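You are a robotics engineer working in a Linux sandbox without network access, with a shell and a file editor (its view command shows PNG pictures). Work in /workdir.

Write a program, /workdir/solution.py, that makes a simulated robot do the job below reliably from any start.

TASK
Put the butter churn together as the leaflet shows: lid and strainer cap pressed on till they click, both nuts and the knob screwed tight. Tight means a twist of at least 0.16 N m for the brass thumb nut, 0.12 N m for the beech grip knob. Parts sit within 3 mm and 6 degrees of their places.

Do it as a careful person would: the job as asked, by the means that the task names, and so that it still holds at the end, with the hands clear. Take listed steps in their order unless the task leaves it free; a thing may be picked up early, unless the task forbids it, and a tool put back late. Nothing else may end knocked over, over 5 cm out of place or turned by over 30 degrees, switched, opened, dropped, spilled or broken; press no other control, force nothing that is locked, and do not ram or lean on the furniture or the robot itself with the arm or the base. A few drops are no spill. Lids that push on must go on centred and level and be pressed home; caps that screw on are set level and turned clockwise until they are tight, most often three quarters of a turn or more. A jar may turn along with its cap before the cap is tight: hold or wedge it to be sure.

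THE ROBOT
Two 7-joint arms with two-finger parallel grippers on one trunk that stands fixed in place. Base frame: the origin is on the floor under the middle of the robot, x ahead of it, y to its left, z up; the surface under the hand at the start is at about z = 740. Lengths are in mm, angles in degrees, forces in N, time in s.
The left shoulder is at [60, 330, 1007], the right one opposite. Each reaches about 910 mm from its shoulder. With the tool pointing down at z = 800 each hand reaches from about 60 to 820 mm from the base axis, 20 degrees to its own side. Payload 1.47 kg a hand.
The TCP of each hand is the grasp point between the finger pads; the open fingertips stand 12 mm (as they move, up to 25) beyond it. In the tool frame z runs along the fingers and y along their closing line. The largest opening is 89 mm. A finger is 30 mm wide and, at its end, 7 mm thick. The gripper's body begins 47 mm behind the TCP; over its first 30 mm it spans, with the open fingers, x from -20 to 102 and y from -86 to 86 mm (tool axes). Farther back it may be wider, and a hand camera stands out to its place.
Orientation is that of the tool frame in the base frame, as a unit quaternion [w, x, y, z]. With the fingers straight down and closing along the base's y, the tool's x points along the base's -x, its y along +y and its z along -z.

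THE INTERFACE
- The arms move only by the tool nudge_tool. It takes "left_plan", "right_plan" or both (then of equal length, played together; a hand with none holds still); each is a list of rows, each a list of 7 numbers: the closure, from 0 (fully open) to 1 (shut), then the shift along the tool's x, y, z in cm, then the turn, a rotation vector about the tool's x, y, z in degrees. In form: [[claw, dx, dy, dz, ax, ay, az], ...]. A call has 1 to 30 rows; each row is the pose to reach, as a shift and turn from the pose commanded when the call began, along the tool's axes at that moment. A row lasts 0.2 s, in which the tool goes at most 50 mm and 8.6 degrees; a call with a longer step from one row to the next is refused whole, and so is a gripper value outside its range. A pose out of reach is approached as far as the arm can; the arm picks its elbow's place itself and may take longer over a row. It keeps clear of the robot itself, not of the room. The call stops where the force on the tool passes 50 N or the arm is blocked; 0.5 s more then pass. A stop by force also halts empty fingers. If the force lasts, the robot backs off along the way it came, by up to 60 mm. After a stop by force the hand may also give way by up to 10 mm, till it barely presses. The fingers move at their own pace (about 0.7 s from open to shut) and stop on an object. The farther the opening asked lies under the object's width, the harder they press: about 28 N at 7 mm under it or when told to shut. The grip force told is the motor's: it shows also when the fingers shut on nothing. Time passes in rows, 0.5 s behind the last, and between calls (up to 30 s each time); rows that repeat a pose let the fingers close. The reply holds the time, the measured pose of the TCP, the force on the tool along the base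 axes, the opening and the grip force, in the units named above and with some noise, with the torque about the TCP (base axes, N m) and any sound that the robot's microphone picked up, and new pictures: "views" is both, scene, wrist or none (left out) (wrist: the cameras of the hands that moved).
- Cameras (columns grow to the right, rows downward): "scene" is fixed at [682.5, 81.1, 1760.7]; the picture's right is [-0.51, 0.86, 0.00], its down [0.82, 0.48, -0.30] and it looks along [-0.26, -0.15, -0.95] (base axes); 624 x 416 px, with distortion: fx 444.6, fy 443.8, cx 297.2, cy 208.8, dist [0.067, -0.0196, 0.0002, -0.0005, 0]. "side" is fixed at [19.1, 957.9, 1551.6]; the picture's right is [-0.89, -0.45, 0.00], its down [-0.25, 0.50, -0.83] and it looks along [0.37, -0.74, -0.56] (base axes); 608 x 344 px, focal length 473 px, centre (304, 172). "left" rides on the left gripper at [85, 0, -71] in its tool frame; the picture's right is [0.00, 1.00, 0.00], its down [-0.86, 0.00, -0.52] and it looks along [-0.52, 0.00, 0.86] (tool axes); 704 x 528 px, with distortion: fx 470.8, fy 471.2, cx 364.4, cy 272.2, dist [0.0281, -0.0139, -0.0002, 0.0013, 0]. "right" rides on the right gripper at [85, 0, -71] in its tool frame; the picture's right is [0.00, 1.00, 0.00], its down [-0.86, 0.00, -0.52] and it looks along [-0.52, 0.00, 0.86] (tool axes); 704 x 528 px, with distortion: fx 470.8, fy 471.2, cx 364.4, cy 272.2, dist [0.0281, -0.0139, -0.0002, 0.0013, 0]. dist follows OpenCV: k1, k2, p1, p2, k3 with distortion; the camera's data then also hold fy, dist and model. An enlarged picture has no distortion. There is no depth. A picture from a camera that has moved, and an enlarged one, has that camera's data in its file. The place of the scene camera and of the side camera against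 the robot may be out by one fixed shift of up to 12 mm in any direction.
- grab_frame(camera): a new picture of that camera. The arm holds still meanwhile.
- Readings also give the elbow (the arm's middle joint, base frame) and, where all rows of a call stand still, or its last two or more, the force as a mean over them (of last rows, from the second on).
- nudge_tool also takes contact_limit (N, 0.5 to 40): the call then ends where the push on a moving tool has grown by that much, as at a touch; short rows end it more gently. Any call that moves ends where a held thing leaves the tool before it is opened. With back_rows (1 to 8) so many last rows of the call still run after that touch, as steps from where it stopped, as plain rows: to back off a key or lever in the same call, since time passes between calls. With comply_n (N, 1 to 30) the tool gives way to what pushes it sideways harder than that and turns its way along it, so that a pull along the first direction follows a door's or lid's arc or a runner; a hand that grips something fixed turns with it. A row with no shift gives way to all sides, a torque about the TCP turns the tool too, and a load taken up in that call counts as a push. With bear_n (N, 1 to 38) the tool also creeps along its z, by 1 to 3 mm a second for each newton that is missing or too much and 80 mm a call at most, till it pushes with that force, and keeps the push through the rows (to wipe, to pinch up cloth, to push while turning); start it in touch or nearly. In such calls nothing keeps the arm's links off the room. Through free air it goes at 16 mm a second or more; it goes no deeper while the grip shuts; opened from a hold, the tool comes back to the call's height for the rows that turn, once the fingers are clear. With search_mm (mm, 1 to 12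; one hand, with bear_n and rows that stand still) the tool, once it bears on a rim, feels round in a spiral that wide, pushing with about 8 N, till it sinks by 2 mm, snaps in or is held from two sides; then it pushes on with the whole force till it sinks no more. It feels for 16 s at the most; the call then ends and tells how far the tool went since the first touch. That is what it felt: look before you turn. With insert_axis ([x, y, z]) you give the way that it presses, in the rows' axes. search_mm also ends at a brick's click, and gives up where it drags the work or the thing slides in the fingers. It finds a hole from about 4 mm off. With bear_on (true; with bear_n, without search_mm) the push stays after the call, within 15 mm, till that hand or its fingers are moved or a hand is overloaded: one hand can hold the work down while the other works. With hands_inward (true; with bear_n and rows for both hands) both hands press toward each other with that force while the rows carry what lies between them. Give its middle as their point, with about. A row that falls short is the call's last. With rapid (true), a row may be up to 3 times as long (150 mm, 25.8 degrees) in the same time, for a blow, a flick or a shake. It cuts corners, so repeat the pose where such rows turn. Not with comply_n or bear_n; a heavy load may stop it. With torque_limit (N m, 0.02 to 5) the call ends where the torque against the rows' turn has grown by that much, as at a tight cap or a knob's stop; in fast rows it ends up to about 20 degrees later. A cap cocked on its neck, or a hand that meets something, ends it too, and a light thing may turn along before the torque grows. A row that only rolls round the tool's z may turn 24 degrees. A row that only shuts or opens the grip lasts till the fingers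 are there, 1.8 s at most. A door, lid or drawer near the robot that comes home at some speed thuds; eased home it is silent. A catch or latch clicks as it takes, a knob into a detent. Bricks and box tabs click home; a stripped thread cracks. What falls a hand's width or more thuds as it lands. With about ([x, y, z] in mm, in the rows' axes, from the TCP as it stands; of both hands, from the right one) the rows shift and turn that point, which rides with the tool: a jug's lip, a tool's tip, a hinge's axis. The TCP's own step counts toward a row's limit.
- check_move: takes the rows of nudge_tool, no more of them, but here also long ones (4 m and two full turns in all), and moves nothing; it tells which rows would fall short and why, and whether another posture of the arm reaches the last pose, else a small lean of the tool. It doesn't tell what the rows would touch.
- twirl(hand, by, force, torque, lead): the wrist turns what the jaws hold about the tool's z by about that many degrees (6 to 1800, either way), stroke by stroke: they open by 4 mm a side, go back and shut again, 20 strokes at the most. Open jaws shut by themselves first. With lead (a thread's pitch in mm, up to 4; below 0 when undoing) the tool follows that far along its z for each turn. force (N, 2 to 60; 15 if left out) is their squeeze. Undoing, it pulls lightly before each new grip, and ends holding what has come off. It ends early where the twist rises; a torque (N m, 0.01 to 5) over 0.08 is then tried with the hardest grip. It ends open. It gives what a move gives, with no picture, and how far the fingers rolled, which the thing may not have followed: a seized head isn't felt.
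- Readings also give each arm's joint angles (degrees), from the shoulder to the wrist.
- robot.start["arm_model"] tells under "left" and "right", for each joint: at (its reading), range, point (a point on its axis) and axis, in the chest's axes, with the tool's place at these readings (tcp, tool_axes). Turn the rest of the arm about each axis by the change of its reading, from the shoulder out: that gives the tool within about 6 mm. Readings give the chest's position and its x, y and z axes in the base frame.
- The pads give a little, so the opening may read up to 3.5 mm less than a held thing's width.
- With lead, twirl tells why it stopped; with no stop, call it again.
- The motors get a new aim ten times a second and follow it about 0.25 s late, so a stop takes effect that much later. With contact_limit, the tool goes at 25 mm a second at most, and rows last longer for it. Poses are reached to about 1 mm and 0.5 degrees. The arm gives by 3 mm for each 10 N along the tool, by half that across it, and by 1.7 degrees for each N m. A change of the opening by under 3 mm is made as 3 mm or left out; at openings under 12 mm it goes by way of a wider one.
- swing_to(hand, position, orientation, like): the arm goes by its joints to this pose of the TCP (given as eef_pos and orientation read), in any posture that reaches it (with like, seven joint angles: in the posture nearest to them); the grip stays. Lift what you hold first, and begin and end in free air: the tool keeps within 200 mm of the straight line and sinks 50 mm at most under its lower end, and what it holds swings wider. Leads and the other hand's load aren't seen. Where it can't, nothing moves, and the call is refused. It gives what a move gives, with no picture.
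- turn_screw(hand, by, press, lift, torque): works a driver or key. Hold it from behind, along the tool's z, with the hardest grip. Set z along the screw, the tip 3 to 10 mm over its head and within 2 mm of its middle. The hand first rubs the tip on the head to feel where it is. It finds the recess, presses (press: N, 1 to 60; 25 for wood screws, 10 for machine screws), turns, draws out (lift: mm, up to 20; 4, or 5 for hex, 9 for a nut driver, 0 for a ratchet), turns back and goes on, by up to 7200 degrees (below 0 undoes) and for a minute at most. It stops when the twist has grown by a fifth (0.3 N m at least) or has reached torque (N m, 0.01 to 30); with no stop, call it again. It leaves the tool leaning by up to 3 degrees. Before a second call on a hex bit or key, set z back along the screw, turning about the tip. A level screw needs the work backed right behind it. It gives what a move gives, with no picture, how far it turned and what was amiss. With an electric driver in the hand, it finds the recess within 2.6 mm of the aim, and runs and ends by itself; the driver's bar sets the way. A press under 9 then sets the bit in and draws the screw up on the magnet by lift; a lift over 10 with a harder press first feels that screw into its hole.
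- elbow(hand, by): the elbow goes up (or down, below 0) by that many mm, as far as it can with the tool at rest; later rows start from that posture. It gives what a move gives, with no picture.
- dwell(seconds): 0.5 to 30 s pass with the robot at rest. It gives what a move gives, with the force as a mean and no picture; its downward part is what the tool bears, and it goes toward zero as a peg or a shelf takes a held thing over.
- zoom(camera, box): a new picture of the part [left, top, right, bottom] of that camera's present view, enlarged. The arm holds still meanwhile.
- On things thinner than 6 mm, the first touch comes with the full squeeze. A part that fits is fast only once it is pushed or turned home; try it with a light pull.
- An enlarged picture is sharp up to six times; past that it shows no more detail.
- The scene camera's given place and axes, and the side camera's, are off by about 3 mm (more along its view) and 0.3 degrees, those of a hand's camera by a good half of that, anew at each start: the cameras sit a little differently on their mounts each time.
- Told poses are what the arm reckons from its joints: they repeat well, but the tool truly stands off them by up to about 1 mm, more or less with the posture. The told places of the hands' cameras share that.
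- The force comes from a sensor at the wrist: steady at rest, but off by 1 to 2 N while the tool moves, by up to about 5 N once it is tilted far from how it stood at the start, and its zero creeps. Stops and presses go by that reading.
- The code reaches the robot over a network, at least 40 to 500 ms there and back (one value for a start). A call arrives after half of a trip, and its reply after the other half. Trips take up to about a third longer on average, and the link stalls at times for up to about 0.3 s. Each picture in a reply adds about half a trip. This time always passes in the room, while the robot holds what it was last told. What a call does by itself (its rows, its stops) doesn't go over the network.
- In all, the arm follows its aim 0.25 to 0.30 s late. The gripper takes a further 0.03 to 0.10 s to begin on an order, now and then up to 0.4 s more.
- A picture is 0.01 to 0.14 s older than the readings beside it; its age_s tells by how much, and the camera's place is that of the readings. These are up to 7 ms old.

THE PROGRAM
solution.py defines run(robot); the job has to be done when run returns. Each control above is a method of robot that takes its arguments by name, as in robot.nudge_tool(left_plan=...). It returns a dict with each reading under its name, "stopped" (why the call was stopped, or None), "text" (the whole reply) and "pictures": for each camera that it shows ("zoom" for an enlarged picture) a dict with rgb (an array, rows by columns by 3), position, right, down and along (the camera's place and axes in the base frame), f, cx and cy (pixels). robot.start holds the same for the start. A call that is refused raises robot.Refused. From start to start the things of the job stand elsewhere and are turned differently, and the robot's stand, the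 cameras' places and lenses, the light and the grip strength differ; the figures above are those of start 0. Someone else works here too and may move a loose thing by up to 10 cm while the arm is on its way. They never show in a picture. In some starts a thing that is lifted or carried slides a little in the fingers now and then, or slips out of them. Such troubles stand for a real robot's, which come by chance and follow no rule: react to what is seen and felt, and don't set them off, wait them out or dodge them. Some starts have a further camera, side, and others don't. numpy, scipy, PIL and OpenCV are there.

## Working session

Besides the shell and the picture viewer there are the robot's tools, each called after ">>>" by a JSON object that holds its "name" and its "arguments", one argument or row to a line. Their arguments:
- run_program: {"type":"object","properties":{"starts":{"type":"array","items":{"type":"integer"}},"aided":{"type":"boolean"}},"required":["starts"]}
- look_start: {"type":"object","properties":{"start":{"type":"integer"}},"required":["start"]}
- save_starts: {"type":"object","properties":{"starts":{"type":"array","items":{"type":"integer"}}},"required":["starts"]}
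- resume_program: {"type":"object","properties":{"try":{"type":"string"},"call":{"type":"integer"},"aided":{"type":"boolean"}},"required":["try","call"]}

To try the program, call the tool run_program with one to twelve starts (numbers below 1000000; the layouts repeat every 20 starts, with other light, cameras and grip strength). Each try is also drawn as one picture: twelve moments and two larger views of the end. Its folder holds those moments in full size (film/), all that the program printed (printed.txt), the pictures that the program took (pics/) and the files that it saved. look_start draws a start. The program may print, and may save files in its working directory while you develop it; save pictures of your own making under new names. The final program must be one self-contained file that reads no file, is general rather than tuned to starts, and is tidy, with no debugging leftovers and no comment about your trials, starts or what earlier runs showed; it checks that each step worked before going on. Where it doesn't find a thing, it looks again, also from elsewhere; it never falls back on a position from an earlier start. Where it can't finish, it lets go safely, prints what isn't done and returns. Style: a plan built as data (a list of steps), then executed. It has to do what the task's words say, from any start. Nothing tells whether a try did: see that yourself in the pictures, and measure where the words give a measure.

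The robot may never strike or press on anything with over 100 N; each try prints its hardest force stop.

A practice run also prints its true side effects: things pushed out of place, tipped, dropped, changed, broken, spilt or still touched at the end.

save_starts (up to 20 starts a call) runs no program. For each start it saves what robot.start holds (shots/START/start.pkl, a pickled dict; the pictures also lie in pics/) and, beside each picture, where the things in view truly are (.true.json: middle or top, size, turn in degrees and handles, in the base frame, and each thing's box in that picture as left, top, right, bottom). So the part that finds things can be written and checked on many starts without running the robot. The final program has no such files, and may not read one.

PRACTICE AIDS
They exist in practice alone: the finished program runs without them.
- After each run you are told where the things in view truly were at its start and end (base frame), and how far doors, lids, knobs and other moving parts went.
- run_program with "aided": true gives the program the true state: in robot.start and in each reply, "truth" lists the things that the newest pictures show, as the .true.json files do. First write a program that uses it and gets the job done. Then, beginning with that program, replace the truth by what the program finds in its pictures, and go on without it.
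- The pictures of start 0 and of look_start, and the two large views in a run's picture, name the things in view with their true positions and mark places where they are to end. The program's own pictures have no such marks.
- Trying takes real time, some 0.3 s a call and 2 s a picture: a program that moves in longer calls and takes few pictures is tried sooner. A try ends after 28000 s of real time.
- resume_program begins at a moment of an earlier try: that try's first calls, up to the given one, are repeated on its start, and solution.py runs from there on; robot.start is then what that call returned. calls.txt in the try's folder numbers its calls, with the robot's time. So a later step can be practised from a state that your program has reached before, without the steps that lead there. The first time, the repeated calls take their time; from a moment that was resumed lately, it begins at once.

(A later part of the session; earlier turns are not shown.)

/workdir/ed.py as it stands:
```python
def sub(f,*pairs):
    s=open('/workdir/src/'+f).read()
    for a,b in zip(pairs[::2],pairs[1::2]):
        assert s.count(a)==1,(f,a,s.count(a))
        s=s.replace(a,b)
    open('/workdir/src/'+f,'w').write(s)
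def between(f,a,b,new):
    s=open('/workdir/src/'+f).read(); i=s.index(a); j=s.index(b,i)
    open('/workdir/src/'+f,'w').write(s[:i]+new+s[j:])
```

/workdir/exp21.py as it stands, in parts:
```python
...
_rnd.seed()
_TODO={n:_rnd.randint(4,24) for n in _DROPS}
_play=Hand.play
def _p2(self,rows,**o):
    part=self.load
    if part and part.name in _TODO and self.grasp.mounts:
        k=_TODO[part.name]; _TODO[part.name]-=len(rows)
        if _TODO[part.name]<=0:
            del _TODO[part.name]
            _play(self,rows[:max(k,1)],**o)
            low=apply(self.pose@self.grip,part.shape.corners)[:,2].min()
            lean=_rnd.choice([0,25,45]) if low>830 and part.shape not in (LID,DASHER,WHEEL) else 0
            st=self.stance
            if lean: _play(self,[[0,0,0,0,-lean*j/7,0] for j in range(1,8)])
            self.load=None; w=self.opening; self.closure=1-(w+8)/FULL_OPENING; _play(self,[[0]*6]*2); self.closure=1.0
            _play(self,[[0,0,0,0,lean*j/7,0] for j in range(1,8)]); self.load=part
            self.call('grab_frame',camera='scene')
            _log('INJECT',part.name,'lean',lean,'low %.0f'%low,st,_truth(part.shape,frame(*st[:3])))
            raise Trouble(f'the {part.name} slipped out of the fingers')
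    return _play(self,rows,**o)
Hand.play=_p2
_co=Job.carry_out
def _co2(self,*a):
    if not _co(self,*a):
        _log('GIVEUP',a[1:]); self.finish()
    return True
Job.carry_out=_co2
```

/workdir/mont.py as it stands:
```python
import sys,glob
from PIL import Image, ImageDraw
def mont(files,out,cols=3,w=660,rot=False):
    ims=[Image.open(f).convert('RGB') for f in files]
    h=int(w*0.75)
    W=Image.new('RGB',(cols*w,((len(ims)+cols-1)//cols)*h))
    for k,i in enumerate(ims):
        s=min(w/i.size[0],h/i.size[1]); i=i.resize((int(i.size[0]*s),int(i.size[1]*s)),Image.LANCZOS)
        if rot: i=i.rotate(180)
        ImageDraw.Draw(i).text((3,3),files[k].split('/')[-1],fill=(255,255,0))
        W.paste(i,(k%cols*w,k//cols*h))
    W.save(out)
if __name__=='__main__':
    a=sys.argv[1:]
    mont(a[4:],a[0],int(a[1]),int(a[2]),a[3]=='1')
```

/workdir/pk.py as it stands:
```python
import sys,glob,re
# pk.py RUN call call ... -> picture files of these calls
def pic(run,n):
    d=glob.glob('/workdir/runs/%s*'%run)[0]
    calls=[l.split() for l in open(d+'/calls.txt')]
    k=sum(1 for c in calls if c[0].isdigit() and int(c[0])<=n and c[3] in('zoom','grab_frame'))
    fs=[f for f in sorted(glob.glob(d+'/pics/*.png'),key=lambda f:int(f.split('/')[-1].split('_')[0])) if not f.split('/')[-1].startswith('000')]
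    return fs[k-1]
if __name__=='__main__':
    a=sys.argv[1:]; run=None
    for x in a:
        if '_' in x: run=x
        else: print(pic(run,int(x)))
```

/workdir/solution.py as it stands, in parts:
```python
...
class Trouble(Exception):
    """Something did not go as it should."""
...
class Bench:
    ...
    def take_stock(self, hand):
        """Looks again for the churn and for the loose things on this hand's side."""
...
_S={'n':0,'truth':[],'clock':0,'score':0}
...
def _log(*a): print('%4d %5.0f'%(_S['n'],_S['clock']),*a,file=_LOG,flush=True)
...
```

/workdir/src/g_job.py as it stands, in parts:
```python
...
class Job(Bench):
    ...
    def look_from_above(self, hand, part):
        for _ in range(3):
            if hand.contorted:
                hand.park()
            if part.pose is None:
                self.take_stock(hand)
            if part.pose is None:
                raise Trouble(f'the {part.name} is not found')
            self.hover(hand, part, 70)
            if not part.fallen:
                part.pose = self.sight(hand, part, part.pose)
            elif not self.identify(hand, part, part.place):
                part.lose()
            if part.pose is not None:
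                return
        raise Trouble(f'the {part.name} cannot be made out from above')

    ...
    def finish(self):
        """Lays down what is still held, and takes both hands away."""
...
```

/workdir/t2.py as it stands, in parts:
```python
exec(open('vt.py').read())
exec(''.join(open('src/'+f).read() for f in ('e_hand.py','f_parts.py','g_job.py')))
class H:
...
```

View /tmp/m.png

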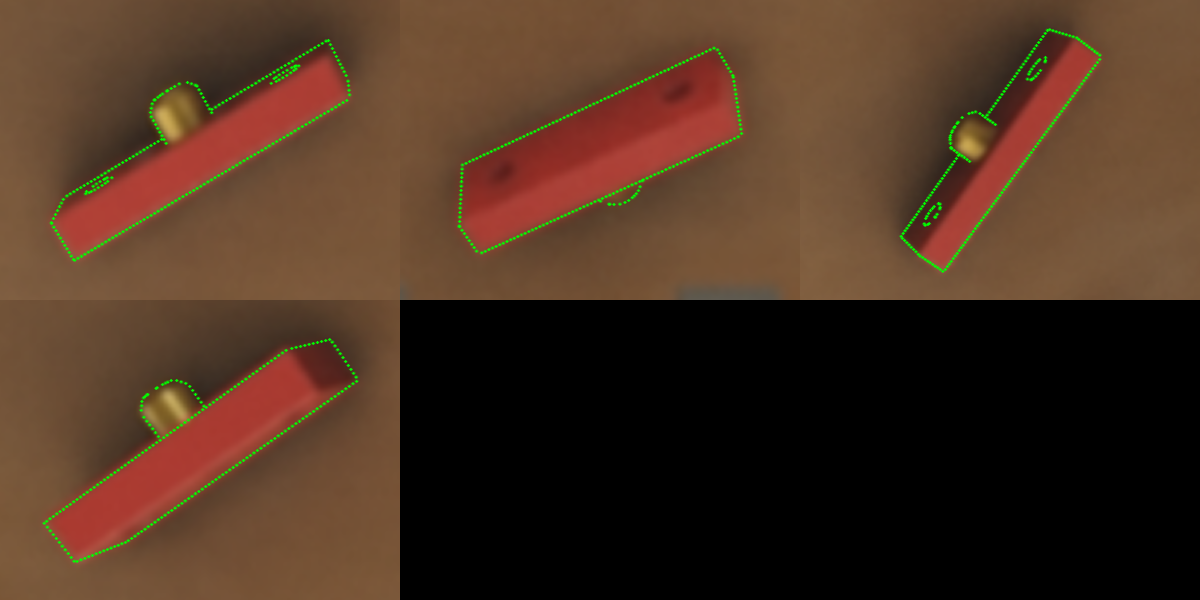

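```bash
cd /workdir; python3 - <<'EOF'
from ed import *
sub('g_job.py','''            if part.pose is None:
                self.take_stock(hand)
            if part.mounted:
''','''            if part.pose is None:
                self.take_stock(hand)
            if part.pose is None:
                raise Trouble(f'the {name} is not found')
            if part.mounted:
''')
s=open('exp21.py').read()
s=s.replace("_rnd.randint(4,24)","_rnd.randint(6,12)").replace("_rnd.choice([0,25,45]) if low>830","_rnd.choice([30,45,60]) if low>815").replace("lean*j/7,0] for j in range(1,8)","lean*j/8,0] for j in range(1,9)")
s=s[:s.index('_co=Job.carry_out')]+'''_co=Job.carry_out
class _Stop(Exception): pass
_pr=print
def print(*a,**k):
    _pr(*a,**k)
    if 'file' not in k and 'Trouble' in str(a[0]):
        _S['tr']=_S.get('tr',0)+(3 if 'not found' in a[0] else 1)
        if _S['tr']>4: _S['tr']=-99; raise _Stop()
def _co2(self,*a):
    _S['tr']=0
    try: ok=_co(self,*a)
    except _Stop: ok=False
    if not ok:
        _log('GIVEUP',a[1:]); self.finish(); self.parts[a[1]].side='none'; PLAN_SKIP.add(a[1])
    return True
PLAN_SKIP=set()
def _co3(self,*a):
    return True if a[1] in PLAN_SKIP else _co2(self,*a)
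Job.carry_out=_co3
'''
open('exp21.py','w').write(s)
EOF
./build.sh fast; echo "_DROPS=('washer','pinion','bearing bar','first nut','strainer cap','knob')" >> solution.py; cat exp21.py >> solution.py; python3 -m py_compile solution.py
```

```text
(no output)
```

>>> {"name": "run_program", "arguments": {
  "starts": [8,9,10,11,12],
  "aided": true
}}

```text
start 8: the program ran to its end; ended at 1643 s after 870 calls; force stops 0; side effects: ch wheel on the floor; picture: runs/043_start8/film.png
truly, at the start (base frame, mm): glass churn jar middle [477.0, 34.0, 811.0], turned -81.0 degrees; beech dasher middle [430.0, 229.0, 828.0], turned -98.0 degrees; brass washer middle [639.0, -344.0, 755.0], turned -65.0 degrees; brass pinion middle [435.0, -122.0, 748.0], turned -71.0 degrees; crank wheel middle [610.0, -169.0, 795.0], turned -59.0 degrees; red bearing bar middle [514.0, -129.0, 749.0], turned -10.0 degrees; red churn lid middle [596.0, 190.0, 786.0], turned -80.0 degrees; brass thumb nut middle [508.0, -265.0, 748.0], turned -73.0 degrees; brass thumb nut middle [483.0, -354.0, 748.0], turned -121.0 degrees; white strainer cap middle [534.0, 296.0, 748.0], turned -78.0 degrees; beech grip knob middle [585.0, 322.0, 768.0], turned -99.0 degrees; dasher block middle [430.0, 229.0, 753.0], turned -118.0 degrees; washer rest middle [639.0, -344.0, 747.0], turned -65.0 degrees
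truly, at the end (base frame, mm): glass churn jar middle [480.0, 32.0, 811.0], turned -85.0 degrees; beech dasher middle [480.0, 32.0, 830.0], turned -95.0 degrees; brass washer middle [481.0, 33.0, 892.0], turned 82.0 degrees; brass pinion middle [481.0, 33.0, 901.0], turned -95.0 degrees; crank wheel middle [294.0, -64.0, 19.0], turned 101.0 degrees; red bearing bar middle [520.0, -138.0, 749.0], turned 180.0 degrees; red churn lid middle [480.0, 27.0, 917.0], turned -93.0 degrees; brass thumb nut middle [454.0, -19.0, 966.0], turned 75.0 degrees; brass thumb nut middle [501.0, -22.0, 966.0], turned -161.0 degrees; white strainer cap middle [446.0, 48.0, 895.0], turned -141.0 degrees; beech grip knob middle [494.0, 66.0, 920.0], turned -130.0 degrees; dasher block middle [430.0, 229.0, 753.0], turned -118.0 degrees; washer rest middle [640.0, -344.0, 747.0], turned -65.0 degrees
Trouble: the washer slipped out of the fingers.
Trouble: the pinion slipped out of the fingers.
Trouble: the bearing bar slipped out of the fingers.
Trouble: the bearing bar does not go onto its seat.
Trouble: the bearing bar does not go onto its seat.
Trouble: the bearing bar does not go onto its seat.
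Trouble: the bearing bar does not go onto its seat.
Trouble: the first nut slipped out of the fingers.
Trouble: the strainer cap slipped out of the fingers.
Trouble: the strainer cap does not go onto its seat.
Trouble: the strainer cap does not go onto its seat.
Trouble: the knob slipped out of the fingers.
The churn is put together.

start 9: the program ran to its end; ended at 1417 s after 698 calls; force stops 0; side effects: ch pinion on the floor; picture: runs/043_start9/film.png
truly, at the start (base frame, mm): glass churn jar middle [478.0, 3.0, 811.0], turned -90.0 degrees; beech dasher middle [388.0, 175.0, 828.0], turned -88.0 degrees; brass washer middle [647.0, -302.0, 755.0], turned -82.0 degrees; brass pinion middle [344.0, -104.0, 748.0], turned -108.0 degrees; crank wheel middle [621.0, -122.0, 795.0], turned -80.0 degrees; red bearing bar middle [507.0, -143.0, 749.0], turned 17.0 degrees; red churn lid middle [609.0, 221.0, 786.0], turned -91.0 degrees; brass thumb nut middle [406.0, -190.0, 748.0], turned -108.0 degrees; brass thumb nut middle [536.0, -264.0, 748.0], turned -71.0 degrees; white strainer cap middle [507.0, 246.0, 748.0], turned -96.0 degrees; beech grip knob middle [586.0, 319.0, 768.0], turned -103.0 degrees; dasher block middle [388.0, 175.0, 753.0], turned -108.0 degrees; washer rest middle [647.0, -302.0, 747.0], turned -82.0 degrees; leaflet middle [826.0, 97.0, 873.0], turned -78.0 degrees
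truly, at the end (base frame, mm): glass churn jar middle [417.0, 399.0, 798.0], turned -2.0 degrees; beech dasher middle [418.0, 423.0, 797.0], turned -2.0 degrees; brass washer middle [420.0, 489.0, 796.0], turned 179.0 degrees; brass pinion middle [-1856.0, -22.0, 12.0], turned -132.0 degrees; crank wheel middle [484.0, 540.0, 770.0], turned 88.0 degrees; red bearing bar middle [471.0, 544.0, 777.0], turned 177.0 degrees; red churn lid middle [425.0, 505.0, 796.0], turned -2.0 degrees; brass thumb nut middle [461.0, 553.0, 755.0], turned -2.0 degrees; brass thumb nut middle [480.0, 553.0, 799.0], turned -2.0 degrees; white strainer cap middle [566.0, 211.0, 752.0], turned 29.0 degrees; beech grip knob middle [617.0, 326.0, 753.0], turned -162.0 degrees; dasher block middle [388.0, 175.0, 753.0], turned -108.0 degrees; washer rest middle [646.0, -301.0, 747.0], turned -82.0 degrees
Trouble: the washer slipped out of the fingers.
Trouble: the pinion is not between the fingers.
Trouble: the pinion slipped out of the fingers.
Trouble: the bearing bar slipped out of the fingers.
Trouble: the first nut slipped out of the fingers.
Trouble: the strainer cap slipped out of the fingers.
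Trouble: the left hand was stopped: the pose is out of reach.
Trouble: the left hand was stopped: the pose is out of reach.
Trouble: the left hand was stopped: the pose is out of reach.
Trouble: the left hand was stopped: the pose is out of reach.
Trouble: the left hand was stopped: the pose is out of reach.
Trouble: the left hand was stopped: the pose is out of reach.
Trouble: the left hand was stopped: the pose is out of reach.
Trouble: the knob slipped out of the fingers.
Trouble: the knob cannot be made out in the fingers.
Trouble: the lid is not found.
The churn is put together.

start 10: the program ran to its end; ended at 2304 s after 1266 calls; force stops 0; side effects: none; picture: runs/043_start10/film.png
truly, at the start (base frame, mm): glass churn jar middle [490.0, 26.0, 811.0], turned -88.0 degrees; beech dasher middle [376.0, 220.0, 828.0], turned -61.0 degrees; brass washer middle [622.0, -249.0, 755.0], turned -102.0 degrees; brass pinion middle [474.0, -122.0, 748.0], turned -88.0 degrees; crank wheel middle [604.0, -132.0, 795.0], turned -73.0 degrees; red bearing bar middle [384.0, -198.0, 749.0], turned -11.0 degrees; red churn lid middle [629.0, 220.0, 786.0], turned -83.0 degrees; brass thumb nut middle [510.0, -251.0, 748.0], turned -101.0 degrees; brass thumb nut middle [442.0, -341.0, 748.0], turned -75.0 degrees; white strainer cap middle [588.0, 326.0, 748.0], turned -93.0 degrees; beech grip knob middle [515.0, 301.0, 768.0], turned -82.0 degrees; dasher block middle [376.0, 220.0, 753.0], turned -81.0 degrees
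truly, at the end (base frame, mm): glass churn jar middle [491.0, 26.0, 811.0], turned -88.0 degrees; beech dasher middle [491.0, 26.0, 830.0], turned 0.0 degrees; brass washer middle [615.0, -206.0, 741.0], turned -155.0 degrees; brass pinion middle [433.0, -112.0, 751.0], turned 66.0 degrees; crank wheel middle [492.0, -41.0, 925.0], turned -1.0 degrees; red bearing bar middle [492.0, -27.0, 951.0], turned -89.0 degrees; red churn lid middle [491.0, 21.0, 917.0], turned -89.0 degrees; brass thumb nut middle [589.0, -209.0, 748.0], turned 21.0 degrees; brass thumb nut middle [516.0, -26.0, 966.0], turned -106.0 degrees; white strainer cap middle [499.0, 380.0, 752.0], turned 166.0 degrees; beech grip knob middle [502.0, 60.0, 920.0], turned -128.0 degrees; dasher block middle [376.0, 220.0, 753.0], turned -81.0 degrees; washer rest middle [624.0, -249.0, 747.0], turned -102.0 degrees
Trouble: the washer slipped out of the fingers.
Trouble: something is in the way of the right hand.
Trouble: something is in the way of the right hand.
Trouble: there is no room to take the washer.
Trouble: something is in the way of the right hand.
Trouble: the pinion slipped out of the fingers.
Trouble: the pinion slipped out of the fingers.
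Trouble: something is in the way of the right hand.
Trouble: something is in the way of the right hand.
Trouble: something is in the way of the right hand.
Trouble: the bearing bar slipped out of the fingers.
Trouble: the first nut slipped out of the fingers.
Trouble: the first nut cannot be made out from above.
Trouble: the first nut cannot be made out from above.
Trouble: the first nut cannot be made out from above.
Trouble: the first nut cannot be made out from above.
Trouble: the strainer cap slipped out of the fingers.
Trouble: the strainer cap does not get upright.
Trouble: the strainer cap does not get upright.
Trouble: the strainer cap does not get upright.
Trouble: the strainer cap does not get upright.
Trouble: the knob slipped out of the fingers.
The churn is put together.

start 11: the program crashed; ended at 492 s after 304 calls; force stops 0; side effects: none; picture: runs/043_start11/film.png
truly, at the start (base frame, mm): glass churn jar middle [530.0, 54.0, 811.0], turned -110.0 degrees; beech dasher middle [447.0, 209.0, 828.0], turned -95.0 degrees; brass washer middle [559.0, -300.0, 755.0], turned -105.0 degrees; brass pinion middle [471.0, -61.0, 748.0], turned -67.0 degrees; crank wheel middle [655.0, -114.0, 795.0], turned -99.0 degrees; red bearing bar middle [359.0, -128.0, 749.0], turned 15.0 degrees; red churn lid middle [613.0, 224.0, 786.0], turned -93.0 degrees; brass thumb nut middle [594.0, -240.0, 748.0], turned -98.0 degrees; brass thumb nut middle [435.0, -245.0, 748.0], turned -100.0 degrees; white strainer cap middle [437.0, 300.0, 748.0], turned -89.0 degrees; beech grip knob middle [653.0, 364.0, 768.0], turned -81.0 degrees; dasher block middle [447.0, 209.0, 753.0], turned -115.0 degrees; washer rest middle [559.0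, -300.0, 747.0], turned -105.0 degrees
truly, at the end (base frame, mm): glass churn jar middle [527.0, 48.0, 811.0], turned -113.0 degrees; beech dasher middle [527.0, 48.0, 830.0], turned -91.0 degrees; brass washer middle [499.0, -315.0, 741.0], turned 31.0 degrees; brass pinion middle [471.0, -61.0, 748.0], turned -67.0 degrees; crank wheel middle [655.0, -114.0, 795.0], turned -99.0 degrees; red bearing bar middle [359.0, -128.0, 749.0], turned 15.0 degrees; red churn lid middle [644.0, 35.0, 751.0], turned 116.0 degrees; brass thumb nut middle [594.0, -240.0, 748.0], turned -98.0 degrees; brass thumb nut middle [435.0, -245.0, 748.0], turned -100.0 degrees; white strainer cap middle [437.0, 300.0, 748.0], turned -89.0 degrees; beech grip knob middle [653.0, 364.0, 768.0], turned -81.0 degrees; dasher block middle [447.0, 209.0, 753.0], turned -115.0 degrees; washer rest middle [559.0, -300.0, 747.0], turned -105.0 degrees
Trouble: the lid slipped out of the fingers.
Trouble: there is no room to take the lid.
Trouble: the lid is not found.
Trouble: the washer slipped out of the fingers.
Traceback (most recent call last):
  File "solution.py", line 1418, in run
    while steps and job.carry_out(*steps[0]):
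                    ~~~~~~~~~~~~~^^^^^^^^^^^
  File "solution.py", line 1579, in _co3
    return True if a[1] in PLAN_SKIP else _co2(self,*a)
                                          ~~~~^^^^^^^^^
  File "solution.py", line 1572, in _co2
    try: ok=_co(self,*a)
            ~~~^^^^^^^^^
  File "solution.py", line 1361, in carry_out
    self.take_stock(hand)
    ~~~~~~~~~~~~~~~^^^^^^
  File "solution.py", line 978, in take_stock
    missing = self.find(hand, [churn, *sorted(loose, key=lambda part: part.pose is None)])
  File "solution.py", line 970, in find
    parts = [part for part in parts if not self.spot(hand, part, view)]
                                           ~~~~~~~~~^^^^^^^^^^^^^^^^^^
  File "solution.py", line 959, in spot
    part.pose = self.sight_on_seat(hand, part, part.seat.entry)
                ~~~~~~~~~~~~~~~~~~^^^^^^^^^^^^^^^^^^^^^^^^^^^^^
  File "solution.py", line 899, in sight_on_seat
    seat = self.seat_pose(part)
  File "solution.py", line 869, in seat_pose
    pose = self.parts[part.seat.base].pose @ part.seat.pose
           ~~~~~~~~~~~~~~~~~~~~~~~~~~~~~~~~^~~~~~~~~~~~~~~~
ValueError: matmul: Input operand 0 does not have enough dimensions (has 0, gufunc core with signature (n?,k),(k,m?)->(n?,m?) requires 1)

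start 12: the program ran to its end; ended at 1156 s after 726 calls; force stops 0; side effects: ch knob on the floor; picture: runs/043_start12/film.png
truly, at the start (base frame, mm): glass churn jar middle [492.0, -12.0, 811.0], turned -68.0 degrees; beech dasher middle [385.0, 160.0, 828.0], turned -38.0 degrees; brass washer middle [578.0, -342.0, 755.0], turned -51.0 degrees; brass pinion middle [476.0, -150.0, 748.0], turned -81.0 degrees; crank wheel middle [610.0, -186.0, 795.0], turned -82.0 degrees; red bearing bar middle [355.0, -228.0, 749.0], turned -5.0 degrees; red churn lid middle [620.0, 263.0, 786.0], turned -92.0 degrees; brass thumb nut middle [406.0, -248.0, 748.0], turned -56.0 degrees; brass thumb nut middle [498.0, -334.0, 748.0], turned -112.0 degrees; white strainer cap middle [525.0, 320.0, 748.0], turned -69.0 degrees; beech grip knob middle [424.0, 273.0, 768.0], turned -94.0 degrees; dasher block middle [385.0, 160.0, 753.0], turned -58.0 degrees; washer rest middle [578.0, -342.0, 747.0], turned -51.0 degrees
truly, at the end (base frame, mm): glass churn jar middle [492.0, -12.0, 811.0], turned -69.0 degrees; beech dasher middle [492.0, -12.0, 830.0], turned -2.0 degrees; brass washer middle [492.0, -12.0, 892.0], turned -69.0 degrees; brass pinion middle [426.0, -45.0, 752.0], turned 144.0 degrees; crank wheel middle [491.0, -80.0, 925.0], turned 0.0 degrees; red bearing bar middle [490.0, -65.0, 951.0], turned -91.0 degrees; red churn lid middle [492.0, -17.0, 917.0], turned -91.0 degrees; brass thumb nut middle [515.0, -66.0, 966.0], turned -80.0 degrees; brass thumb nut middle [467.0, -65.0, 966.0], turned -133.0 degrees; white strainer cap middle [458.0, 2.0, 895.0], turned -46.0 degrees; beech grip knob middle [-158.0, 393.0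, 13.0], turned -175.0 degrees; dasher block middle [386.0, 161.0, 753.0], turned -58.0 degrees; washer rest middle [578.0, -342.0, 747.0], turned -51.0 degrees
Trouble: the washer slipped out of the fingers.
Trouble: the pinion slipped out of the fingers.
Trouble: there is no room to take the pinion.
Trouble: there is no room to take the pinion.
Trouble: there is no room to take the pinion.
Trouble: there is no room to take the pinion.
Trouble: the bearing bar slipped out of the fingers.
Trouble: the first nut slipped out of the fingers.
Trouble: the strainer cap slipped out of the fingers.
Trouble: the knob is not between the fingers.
Trouble: the knob slipped out of the fingers.
Trouble: the knob is not found.
The churn is put together.
```

```bash
cd /workdir; for s in 8 9 10 11 12; do echo == $s; ./lg 043_start$s 300 | grep -E "INJECT|SLIP|GIVEUP|thud" | cut -c1-150; done
```

```text
== 8
 120 218 right [] ['heard: thud'] [640.5 -346.1 943.9 -155.4 -29. ] F [0.1 0.2 -0.7] w 31.3 J [9. 65. -28. 22. 11. 121. -30.]
 122 221 INJECT washer lean 45 low 921 [640.9 -346.5 943.7 -155. -0.2] TRUE [511. -425. 740. 74. 0.]
 178 315 INJECT pinion lean 0 low 807 [436.3 -123.3 835.8 -160.8 0.1] TRUE [436. -72. 740. 65. 180.]
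 262 476 INJECT bearing bar lean 30 low 880 [512.7 -136.9 910.6 -280.3 -15.1] TRUE [510. -88. 740. -75. 0.]
 451 832 GIVEUP ('bearing bar',)
 475 879 right [] ['heard: thud'] [508.4 -266.3 915.7 -149.7 -45. ] F [-0.3 -0.2 -0.6] w 30.8 J [36. 41. -32. 77. 2. 108. -27.]
 477 881 INJECT first nut lean 45 low 886 [508.9 -266.5 915.3 -149.6 0.1] TRUE [484. -326. 737. 63. 90.]
 598 1125 left [] ['heard: thud'] [534.4 295.1 1034. 209.3 -45.2] F [-0.2 -0.3 -0.1] w 30.8 J [2. 40. -16. 55. 27. 129. 24.]
 600 1128 INJECT strainer cap lean 45 low 1004 [533.7 295. 1034.7 209.3 -0.3] TRUE [580. 4. 735. 127. 97.]
 765 1451 left [] ['heard: thud, thud'] [445.8 46.8 973.2 297.1 0.3] F [-0.2 -0.1 0.5] w 22.8 J [55. 2. -19. 114. 0. 65. 153.]
 806 1516 left [] ['heard: thud'] [583.4 320.5 1019.4 152.2 -37.6] F [0.1 -0.4 0.4] w 38.0 J [16. 56. -29. 28. 4. 132. -35.]
 808 1518 INJECT knob lean 60 low 965 [582.7 320.7 1020.3 152.5 -0.1] TRUE [520. 295. 729. 27. 80.]
== 9
 120 243 right [] ['heard: thud'] [645.4 -301.5 1012.1 -152.4 -20.5] F [-0.3 0.3 -0.1] w 30.0 J [13. 57. -28. 25. 14. 119. -30.]
 122 246 INJECT washer lean 60 low 991 [645.8 -302.4 1011.9 -152.5 0.3] TRUE [647. -300. 754. -71. 180.]
 203 404 right [] ['heard: thud'] [419.5 -119.8 1023.8 -256. -74.6] F [-0.5 -0.2 -0.5] w 31.2 J [15. -1. -18. 131. 67. 93. 47.]
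 205 407 INJECT pinion lean 60 low 991 [418.6 -120. 1022.6 -255.7 -14.7] TRUE [419. -113. 740. -106. 0.]
 286 578 right [] ['heard: thud'] [510. -153. 875.9 -253. -54.8] F [-0.5 0.1 -0.6] w 34.0 J [-126. -44. 112. 112. 79. 106. 32.]
 288 580 INJECT bearing bar lean 30 low 844 [509.5 -152.7 875.6 -253. -25. ] TRUE [506. -137. 740. 23. 0.]
 344 700 right [] ['heard: thud'] [535.7 -265.6 876.2 -148.8 -60. ] F [0.3 1.3 -0.4] w 30.4 J [6. 70. 32. 35. -40. 139. -10.]
 346 703 INJECT first nut lean 60 low 847 [535.9 -265.4 875.7 -148.7 0. ] TRUE [553. -254. 740. -28. 180.]
 460 941 left [] ['heard: thud'] [507.1 245.2 917. 148.9 -45.2] F [-0.4 0.5 0.1] w 30.8 J [28. 39. -16. 75. -4. 110. -20.]
 462 943 INJECT strainer cap lean 45 low 887 [507.1 246.1 917. 149. -0.3] TRUE [567. 223. 740. -127. 180.]
 501 1028 GIVEUP ('strainer cap',)
 522 1065 left [] ['heard: thud'] [586.7 318.8 902.9 152.3 -46.8] F [-0.5 0.5 -0.1] w 37.9 J [17. 70. -34. 27. 8. 129. -33.]
 524 1068 INJECT knob lean 60 low 847 [586.4 319.4 902.7 151.9 0.2] TRUE [710. 316. 733. -141. 81.]
 653 1341 left [] ['heard: thud, thud, thud, thud'] [331.2 340.7 1129.1 29.9 -0.1] F [-0.6 0.6 0.1] w 29.5 J [31. -42. -19. 123. -13. 97. -135.]
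 684 1376 GIVEUP ('knob',)
== 10
 120 186 right [] ['heard: thud'] [623.3 -249.2 977.3 -212.4 -29.9] F [-0.1 -0.2 -0.7] w 29.9 J [1. 48. -2. 46. 18. 112. 35.]
 122 188 INJECT washer lean 30 low 957 [623.2 -249. 978.2 -212.4 0. ] TRUE [598. -212. 740. -148. 0.]
 211 308 GIVEUP ('washer',)
 231 341 right [] ['heard: thud'] [475.3 -121.6 945. -267.7 -29.9] F [-0.3 -0.2 -0.3] w 31.3 J [0. -4. 14. 129. 38. 54. 80.]
 233 344 INJECT pinion lean 30 low 916 [475.3 -122.3 944.9 -267.8 0.1] TRUE [432. -118. 738. 72. 90.]
 278 426 SLIP pinion [443.3 -121.4 950.4 -201.9 -24.8] nudge_tool
 393 634 GIVEUP ('pinion',)
 438 709 right [] ['heard: thud'] [384.2 -196.7 1014.1 -100.9 -30.1] F [0.2 0.2 0.7] w 33.3 J [4. -9. 30. 118. -17. 91. -43.]
 440 711 INJECT bearing bar lean 30 low 984 [383.7 -196.9 1013.1 -101. -0.2] TRUE [387. -243. 740. -155. 0.]
 493 799 right [] ['heard: thud'] [511.4 -249. 954.2 -150.5 -60.2] F [-0.2 -0.1 1.1] w 30.3 J [8. 59. 25. 42. -29. 142. -8.]
 495 801 INJECT first nut lean 60 low 924 [510.6 -248.7 953.5 -150.6 -0.1] TRUE [589. -209. 740. 21. 180.]
 671 1157 GIVEUP ('first nut',)
 716 1224 left [] ['heard: thud'] [587.8 327. 1032.6 151.3 -35.5] F [-0.4 -0.3 -0.1] w 30.9 J [13. 55. -23. 26. -0. 132. -34.]
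 718 1227 INJECT strainer cap lean 60 low 1003 [589.4 327.1 1033.7 151.4 0.1] TRUE [498. 364. 736. -114. 97.]
1181 2157 GIVEUP ('strainer cap',)
1204 2193 INJECT knob lean 0 low 809 [516.2 300.8 865. 151.2 0.3] TRUE [520. 318. 729. -39. 80.]
== 11
 69 118 SLIP lid [612.2 175.5 1041.1 177.9 0.2] nudge_tool
 270 431 GIVEUP ('lid',)
 285 468 right [] ['heard: thud'] [560.9 -300.3 922.9 -174.9 -29.6] F [0.1 -0.5 -0.6] w 30.4 J [10. 34. -9. 76. 3. 100. -4.]
 287 470 INJECT washer lean 30 low 900 [560.6 -300.3 922.4 -174.9 0.2] TRUE [499. -315. 740. 31. 0.]
== 12
 122 206 right [] ['heard: thud'] [576.8 -342.6 977.3 -160.2 -42.7] F [-0.4 0.3 0.1] w 30.0 J [10. 63. -25. 22. 4. 136. -28.]
 124 209 INJECT washer lean 60 low 957 [578.5 -342.1 979. -160.5 -0.2] TRUE [523. -268. 740. 68. 180.]
 185 317 right [] ['heard: thud'] [474.6 -150.7 908.7 -261.6 -30.3] F [-0.3 0.5 0. ] w 31.2 J [8. 0. 3. 130. 38. 54. 69.]
 187 320 INJECT pinion lean 30 low 879 [474.4 -151.4 908.9 -261.4 -0.3] TRUE [426. -45. 735. 144. 90.]
 235 371 GIVEUP ('pinion',)
 277 450 INJECT bearing bar lean 30 low 842 [354.8 -226.9 870.6 -95.3 -0.2] TRUE [352. -283. 740. -7. 0.]
 331 540 INJECT first nut lean 0 low 808 [499.1 -333.8 837.3 -149.1 -0.2] TRUE [499. -334. 740. -97. 0.]
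 407 661 left [] ['heard: thud'] [524.2 317.7 916.2 150.6 -60. ] F [0.2 -0.8 -0.6] w 30.8 J [23. 56. -23. 54. -8. 126. -31.]
 409 664 INJECT strainer cap lean 60 low 886 [524.6 317.4 916.5 150.7 -0.1] TRUE [623. 256. 740. 166. 0.]
 587 934 left [] ['heard: thud, thud'] [377.6 378. 1057.9 151.1 -59.7] F [1. -0.2 -0.2] w 38.0 J [27. 13. -21. 97. -21. 125. -28.]
 588 937 left [] ['heard: thud'] [377.2 377.8 1057.4 151.3 0.2] F [1.4 -0.5 0.4] w 0.0 J [25. -35. -25. 130. -14. 82. -22.]
 589 937 INJECT knob lean 60 low 1002 [377. 378.3 1057.6 151. 0.1] TRUE [-158. 393. -12. -175. 81.]
 720 1132 GIVEUP ('knob',)
```

```bash
cd /workdir; ./lg 043_start8 300 | grep -E "STEP|choose|lower_onto|PRINT|free_spot|grip " | sed 's/ 0\. \]/]/g; s/ 0\.\]/]/g' | cut -c1-165 | sed -n 12,75p
```

```text
 76 140 grip lid 0.90 d [-0.1 0. -0.2] [0.1] at [0.5 0. 24.2] w 26.0 F 20.9 [475.8 152.2 954.1 -89. 0.1] TRUE [476.9 153.5 952. -89.]
 82 154 grip lid 0.88 d [-0.1 0. -0.1] [0.1 0.1] at [0.5 0. 24.2] w 26.0 F 21.0 [475.1 32.4 872.8 -88.9 0.1] TRUE [476.9 33.5 871. -89.]
 82 154 lower_onto ('lid', True, 'off', ([-0.1, -0.4, 1.1]), ([475.9, -20.5, 948.9, 181.1, -0.1]), ([0.4, 0. , -1.5]))
 87 162 STEP press_home ('lid', 16, 19.5, 360)
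 109 200 STEP put_on ('washer',)
 109 200 choose washer tilt 0 [18.0] [638.1 -344.3 776.8 -155.]
 112 205 choose washer tilt 0 [18.0] [640.4 -345. 776.8 -155.2]
 122 221 PRINT Trouble: the washer slipped out of the fingers.
 141 237 STEP put_on ('washer',)
 141 237 choose washer tilt 0 [18.0] [510. -425.2 762.4 -110.1]
 144 258 choose washer tilt 0 [18.0] [511.7 -425.3 762.3 -110.7]
 153 274 grip washer 0.92 d [-0.1 0.1 -0.1] [0. -0.] at [0.7 -0. 27.9] w 22.1 F 20.8 [475.8 33. 957.9 16.4 0.1] TRUE [475. 33. 958. 88.]
 158 284 grip washer 0.78 d [-0.1 0.1 -0.2] [-0. 0.1 -0. ] at [0.7 -0. 27.9] w 22.1 F 21.0 [477.5 33.9 890.6 16.4 0.3] TRUE [477. 34. 890. 87.]
 158 284 lower_onto ('washer', True, 'off', ([-0. , 0.4, 0.3]), ([477.4, 33.4, 915.8, -93.9, -0.1]), ([-0.2, 0.1, 0.4]))
 164 292 STEP put_on ('pinion',)
 164 292 choose pinion tilt 0 [18.0] [434. -121.8 769.1 -160.7]
 169 301 choose pinion tilt 0 [18.0] [436.2 -122.1 769.1 -160.7]
 178 315 PRINT Trouble: the pinion slipped out of the fingers.
 196 333 STEP put_on ('pinion',)
 196 333 choose pinion tilt 0 [18.0] [436. -82.8 772.6 -265. -25. ]
 200 361 choose pinion tilt 0 [18.0] [436.8 -80.4 771.9 -265. -15. ]
 210 383 grip pinion 0.72 d [-0.1 0. -0.1] [-0. -0. -0.] at [1.9 -0. 27. ] w 23.2 F 20.9 [476.2 34.4 958.4 -178.2] TRUE [477. 33. 957. -88. 180.]
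 215 392 grip pinion 0.71 d [-0.1 0.1 -0.1] [-0. -0.] at [1.9 -0. 27. ] w 23.2 F 21.0 [476.9 34.7 894.2 -178.3 0.1] TRUE [477. 33. 893. -88. 180.]
 215 392 lower_onto ('pinion', True, 'off', ([-0.1, 0.8, 1. ]), ([474.1, 39.1, 924.7, -58.2, -15. ]), ([-0.4, 0.3, 0.3]))
 221 400 STEP put_on ('crank wheel',)
 221 400 choose crank wheel tilt 0 [18.0] [617.6 -183.7 821.1 -59.3]
 226 408 choose crank wheel tilt 0 [18.0] [619.1 -183.4 821.4 -59.3]
 235 427 grip crank wheel 0.78 d [-0.1 0. -0.3] [-0. -2.2] at [-0.6 0. 25.1] SLID w 15.6 F 21.2 [532.9 22.2 997.8 -86.3 87.8] TRUE [532.2 -22.5 933. -86. 88. ]
 240 436 grip crank wheel 0.58 d [-0. -0. -0.1] [0. 0. -0.] at [-0.7 0. 24.8] w 15.6 F 20.9 [477.3 20.9 937.3 114.5 90.1] TRUE [481.6 -45.9 873. 108. 90. ]
 240 436 lower_onto ('crank wheel', True, 'off', ([-0. , 0.6, -1.3]), ([478.8, -59.8, 908.4, -88.9, 92.3]), ([-1.4, 0.8, -0.1]))
 246 445 STEP put_on ('bearing bar',)
 246 445 choose bearing bar tilt 0 [14.1] [512. -135.2 772. -279.9 -15. ]
 252 459 choose bearing bar tilt 0 [15.6] [512.4 -136.7 771.6 -280. -15. ]
 262 476 PRINT Trouble: the bearing bar slipped out of the fingers.
 279 498 STEP put_on ('bearing bar',)
 279 498 choose bearing bar tilt 0 [-5.9, -6.1, -0.2, -9.6] [527.3 -84.1 772.8 -165. -25. ]
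 283 522 choose bearing bar tilt 0 [-6.0, -5.1, 1.7, -9.6] [529.2 -84.6 772.9 -165. -25. ]
 293 544 grip bearing bar 0.77 d [0.3 -0. 0.2] [-0.1 1.5] at [-4.9 0. 33.4] SLID w 26.0 F 20.8 [476.8 -19.7 1008.4 -89.1 1.5] TRUE [478. -20. 1007. 91. 2.]
 298 550 grip bearing bar 0.81 d [-0.1] [0. -0.3 0.1] at [-4.6 -0. 33.7] w 26.0 F 21.1 [478.6 -19.7 968.1 -88.8 0.8] TRUE [479. -20. 967. 91. 1.]
 299 552 lower_onto ('bearing bar', False, 'off', ([0.9, -0.5, 50.3]), ([459.4, -20.5, 1025.8, 1.2, -26.4]), ([-0.7, -0.4, -0.9]))
 301 554 grip bearing bar 0.83 d [-0.1] [-0. -0.3] at [-4.6 -0. 33.7] w 26.0 F 20.6 [477. -19.2 1007.8 -88.7 0.3] TRUE [478. -19. 1007. 91.]
 306 560 grip bearing bar 0.81 d [-0.1 0. -0. ] [-0. -0.3] at [-4.6 -0. 33.7] w 26.0 F 20.9 [477.9 -19.3 968.2 -89.3 0.7] TRUE [479. -19. 967. 90. 1.]
 307 563 lower_onto ('bearing bar', False, 'off', ([0.4, 0.3, 50. ]), ([458.6, -19.2, 1025.4, 0.9, -26.7]), ([-0.6, -0.4, -0.9]))
 307 563 PRINT Trouble: the bearing bar does not go onto its seat.
 316 569 STEP put_on ('bearing bar',)
 316 569 free_spot [529.6 -156.6 771.9 -240. -26.5]
 327 601 choose bearing bar tilt 0 [18.0] [520.7 -146.3 772.2 -270. -15. ]
 330 608 choose bearing bar tilt 0 [18.0] [523.2 -145.8 771.6 -240.2 -15. ]
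 342 632 grip bearing bar 0.93 d [-0.1 0.1 -0. ] [-0.1 -0.1] at [1. -0. 28.8] w 26.0 F 20.9 [477.1 -20.4 1008.2 91.3 0.2] TRUE [477. -19. 1009. -89.]
 347 638 grip bearing bar 0.91 d [-0.1 0.1 -0. ] [-0.1 -0.1] at [1. -0. 28.8] w 26.0 F 20.8 [479.2 -20.6 967.5 91.2 0.4] TRUE [479. -20. 968. -89.]
 348 640 lower_onto ('bearing bar', False, 'off', ([-0.1, 0.4, 50.2]), ([484.8, -19.9, 1025.1, -178.8, -15.1]), ([-0.2, -0.2, -1.4]))
 350 642 grip bearing bar 0.92 d [-0.1 0.1 -0. ] [-0.1 -0.1] at [1. -0. 28.8] w 26.0 F 21.1 [478.7 -20.7 1007.2 91.2 0.3] TRUE [478. -20. 1007. -89. 1.]
 355 648 grip bearing bar 0.93 d [-0.1 0.1 -0. ] [-0.1 -0.1] at [1. -0. 28.8] w 26.0 F 20.7 [478.9 -21.6 966.8 91.5 0.1] TRUE [478. -20. 967. -89.]
 356 651 lower_onto ('bearing bar', False, 'off', ([0.2, -0.3, 49.8]), ([485.2, -20.7, 1024.8, -178.6, -15.1]), ([-0.3, -0.2, -1.5]))
 356 651 PRINT Trouble: the bearing bar does not go onto its seat.
 366 662 STEP put_on ('bearing bar',)
 366 662 free_spot [520. -146.4 771.8 -270. -15. ]
 377 696 choose bearing bar tilt 0 [18.0] [520.1 -146.8 772.2 -270. -15. ]
 380 702 choose bearing bar tilt 0 [18.0] [520. -147.5 771.8 -270.1 -15. ]
 389 720 grip bearing bar 0.93 d [-0.1 0.1 -0.1] [-0. 0.1 -0.1] at [0.8 -0. 28.7] w 26.0 F 21.0 [476.5 -19.9 1007.8 91.7 0.5] TRUE [476. -19. 1008. -88. 1.]
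 394 726 grip bearing bar 0.92 d [-0.1 0.1 -0.1] [-0. -0.2 -0.1] at [0.8 -0. 28.7] w 26.0 F 20.7 [479.5 -21.1 966.8 90.7 0.2] TRUE [479. -20. 967. -89.]
 395 729 lower_onto ('bearing bar', False, 'off', ([0.6, 0.2, 49.6]), ([485.7, -20.2, 1024.5, -179.4, -15. ]), ([-0.2, 0. , -1.3]))
 397 730 grip bearing bar 0.92 d [-0.1 0.1 -0.1] [-0. -0.2 -0.1] at [0.8 -0. 28.7] w 26.0 F 20.8 [478.5 -20.9 1007.7 91.2 0.2] TRUE [478. -20. 1008. -89.]
 402 737 grip bearing bar 0.92 d [-0.1 0.1 -0.1] [-0. -0.2 -0.1] at [0.8 -0. 28.7] w 26.0 F 20.8 [479.4 -20.8 967.1 91.2 0.2] TRUE [479. -20. 968. -89.]
```

```bash
cd /workdir; ./lr 043_start8 228 247 220; python3 mont.py /tmp/m.png 3 520 0 $(python3 pk.py 043_start8 240 244 245 298 347) 2>&1 | tail -1; sed -n 236,248p runs/043_start8/calls.txt
```

```text
 229 415 sight crank wheel 0.83 [604.5 -159. 740.2 -59.1] TRUE [604.1 -159.1 740. -59.]
 235 427 grip crank wheel 0.78 d [-0.1 0. -0.3] [-0. -2.2] at [-0.6 0. 25.1] SLID w 15.6 F 21.2 [532.9 22.2 997.8 -86.3 87.8] TRUE [532.2 -22.5 933. -86. 88. ]
 236 427 sight lid 0.74 [477.1 33.3 871.7 -88.9] TRUE [476.9 34.5 870. -89.]
 240 436 grip crank wheel 0.58 d [-0. -0. -0.1] [0. 0. -0.] at [-0.7 0. 24.8] w 15.6 F 20.9 [477.3 20.9 937.3 114.5 90.1] TRUE [481.6 -45.9 873. 108. 90. ]
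 240 436 lower_onto ('crank wheel', True, 'off', ([-0. , 0.6, -1.3]), ([478.8, -59.8, 908.4, -88.9, 92.3]), ([-1.4, 0.8, -0.1]))
 244 442 sight lid 0.65 [477.3 32.7 872.5 -88.8] TRUE [476.9 34.5 870. -89.]
 245 442 sight crank wheel 0.71 [477.4 20.2 937.4 -31.9 89.8] TRUE [466.5 -35.4 873. 2. 90. ]
 246 445 STEP put_on ('bearing bar',)
 246 445 choose bearing bar tilt 0 [14.1] [512. -135.2 772. -279.9 -15. ]
236 427.6 s zoom
237 429.8 s nudge_tool
238 432.2 s nudge_tool
239 436.2 s nudge_tool
240 436.5 s zoom
241 438.1 s nudge_tool
242 439.7 s nudge_tool
243 442.0 s nudge_tool
244 442.3 s zoom
245 443.0 s zoom
246 444.7 s nudge_tool
247 446.8 s nudge_tool
248 448.7 s nudge_tool
```

View /tmp/m.png

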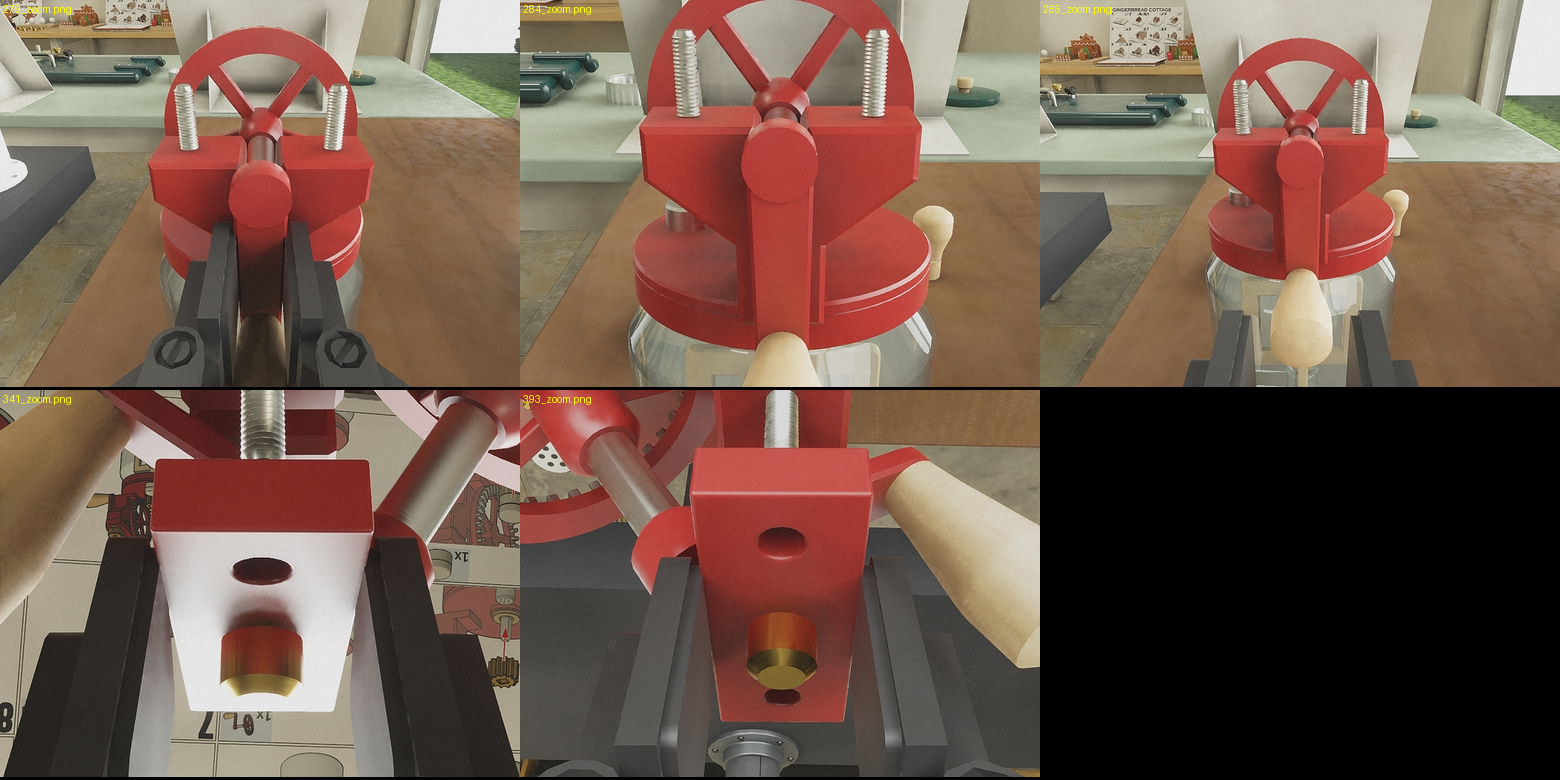

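```bash
cd /workdir; ./lr 043_start9 462 505 200 | grep -v "found \(lid\|block\|knob\)" | cut -c1-190 | head -40
```

```text
 462 943 INJECT strainer cap lean 45 low 887 [507.1 246.1 917. 149. -0.3] TRUE [567. 223. 740. -127. 180.]
 462 943 PRINT Trouble: the strainer cap slipped out of the fingers.
 475 962 MISS strainer cap 0.18 [441.6 15.7 899.8 -90.3] TRUE [567. 223. 740. -127. 180.]
 476 962 found strainer cap 0.97 0.88 0.50 [565.1 223.4 755.7 180. 180. ] TRUE [567. 223. 740. -127. 180.]
 476 962 STEP put_on ('strainer cap',)
 476 962 choose strainer cap tilt 180 [18.0] [568.2 221.6 769.9 150. -20. ]
 479 984 found strainer cap 0.96 0.82 0.65 [568. 223.7 756.2 178.9 180. ] TRUE [567. 223. 740. -127. 180.]
 479 984 choose strainer cap tilt 180 [18.0] [571. 221.8 770.4 148.9 -20. ]
 484 997 free_spot [570.3 202.2 765. 300. 57.1]
 491 1014 left [] ['left hand out of reach, approached as far as the arm can: row 1 (row 1: the arm is stretched; short by 5.0 mm and 0.0 degrees)'] [577. 188.8 776.4 299.8 57.3] F [-0.7 0.7
 491 1014 SHORT left goal [588.7 170.1 790.5 299.9 57.3] at [577. 188.8 776.4 299.8 57.3] J [34. 86. -28. 22. -6. 121. 138.] clock: 1014.3 | left_eef_pos: [577.0, 188.2, 776.3] | left_orient
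 492 1016 left [] ['left hand out of reach, approached as far as the arm can: row 1 (row 1: the arm is stretched; short by 8.0 mm and 0.0 degrees)'] [576.8 188.8 776.3 299.8 57.3] F [-0.7 0.
 492 1016 PRINT Trouble: the left hand was stopped: the pose is out of reach.
 494 1018 left [] ['left hand out of reach, approached as far as the arm can: row 2 (row 2: the arm is stretched; short by 6.0 mm and 0.0 degrees)'] [576.3 186.1 779.7 299.7 57.2] F [-0.5 0.
 495 1020 left [] ['left hand out of reach, approached as far as the arm can: row 1 (row 1: the arm is stretched; short by 9.0 mm and 0.0 degrees)'] [576.2 186.1 779.6 299.7 57.2] F [-0.4 0.
 495 1020 PRINT Trouble: the left hand was stopped: the pose is out of reach.
 497 1022 left [] ['left hand out of reach, approached as far as the arm can: row 1 (row 1: the arm is stretched; short by 3.0 mm and 0.0 degrees)'] [576. 185. 780.7 299.7 57.1] F [-0.4 0.7 
 498 1024 left [] ['left hand out of reach, approached as far as the arm can: row 1 (row 1: the arm is stretched; short by 9.0 mm and 0.0 degrees)'] [575.9 184.6 781.5 299.7 57.1] F [-0.3 0.
 498 1024 PRINT Trouble: the left hand was stopped: the pose is out of reach.
 500 1026 left [] ['left hand out of reach, approached as far as the arm can: row 1 (row 1: the arm is stretched; short by 3.0 mm and 0.0 degrees)'] [574.9 184. 782.2 299.7 57.2] F [-0.4 0.6
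 501 1028 left [] ['left hand out of reach, approached as far as the arm can: row 1 (row 1: the arm is stretched; short by 9.0 mm and 0.0 degrees)'] [575.4 182.6 783.1 299.7 57.1] F [-0.7 0.
 501 1028 PRINT Trouble: the left hand was stopped: the pose is out of reach.
 501 1028 GIVEUP ('strainer cap',)
 503 1031 left [] ['left hand out of reach, approached as far as the arm can: row 2 (row 2: the arm is stretched; short by 6.0 mm and 0.0 degrees)'] [574.7 181.1 785.3 299.7 56.9] F [-0.5 0.
 504 1032 left [] ['left hand out of reach, approached as far as the arm can: row 1 (row 1: the arm is stretched; short by 8.0 mm and 0.0 degrees)'] [575.1 179.7 786.6 299.6 56.8] F [-0.4 0.
 504 1032 PRINT Trouble: the left hand was stopped: the pose is out of reach.
```

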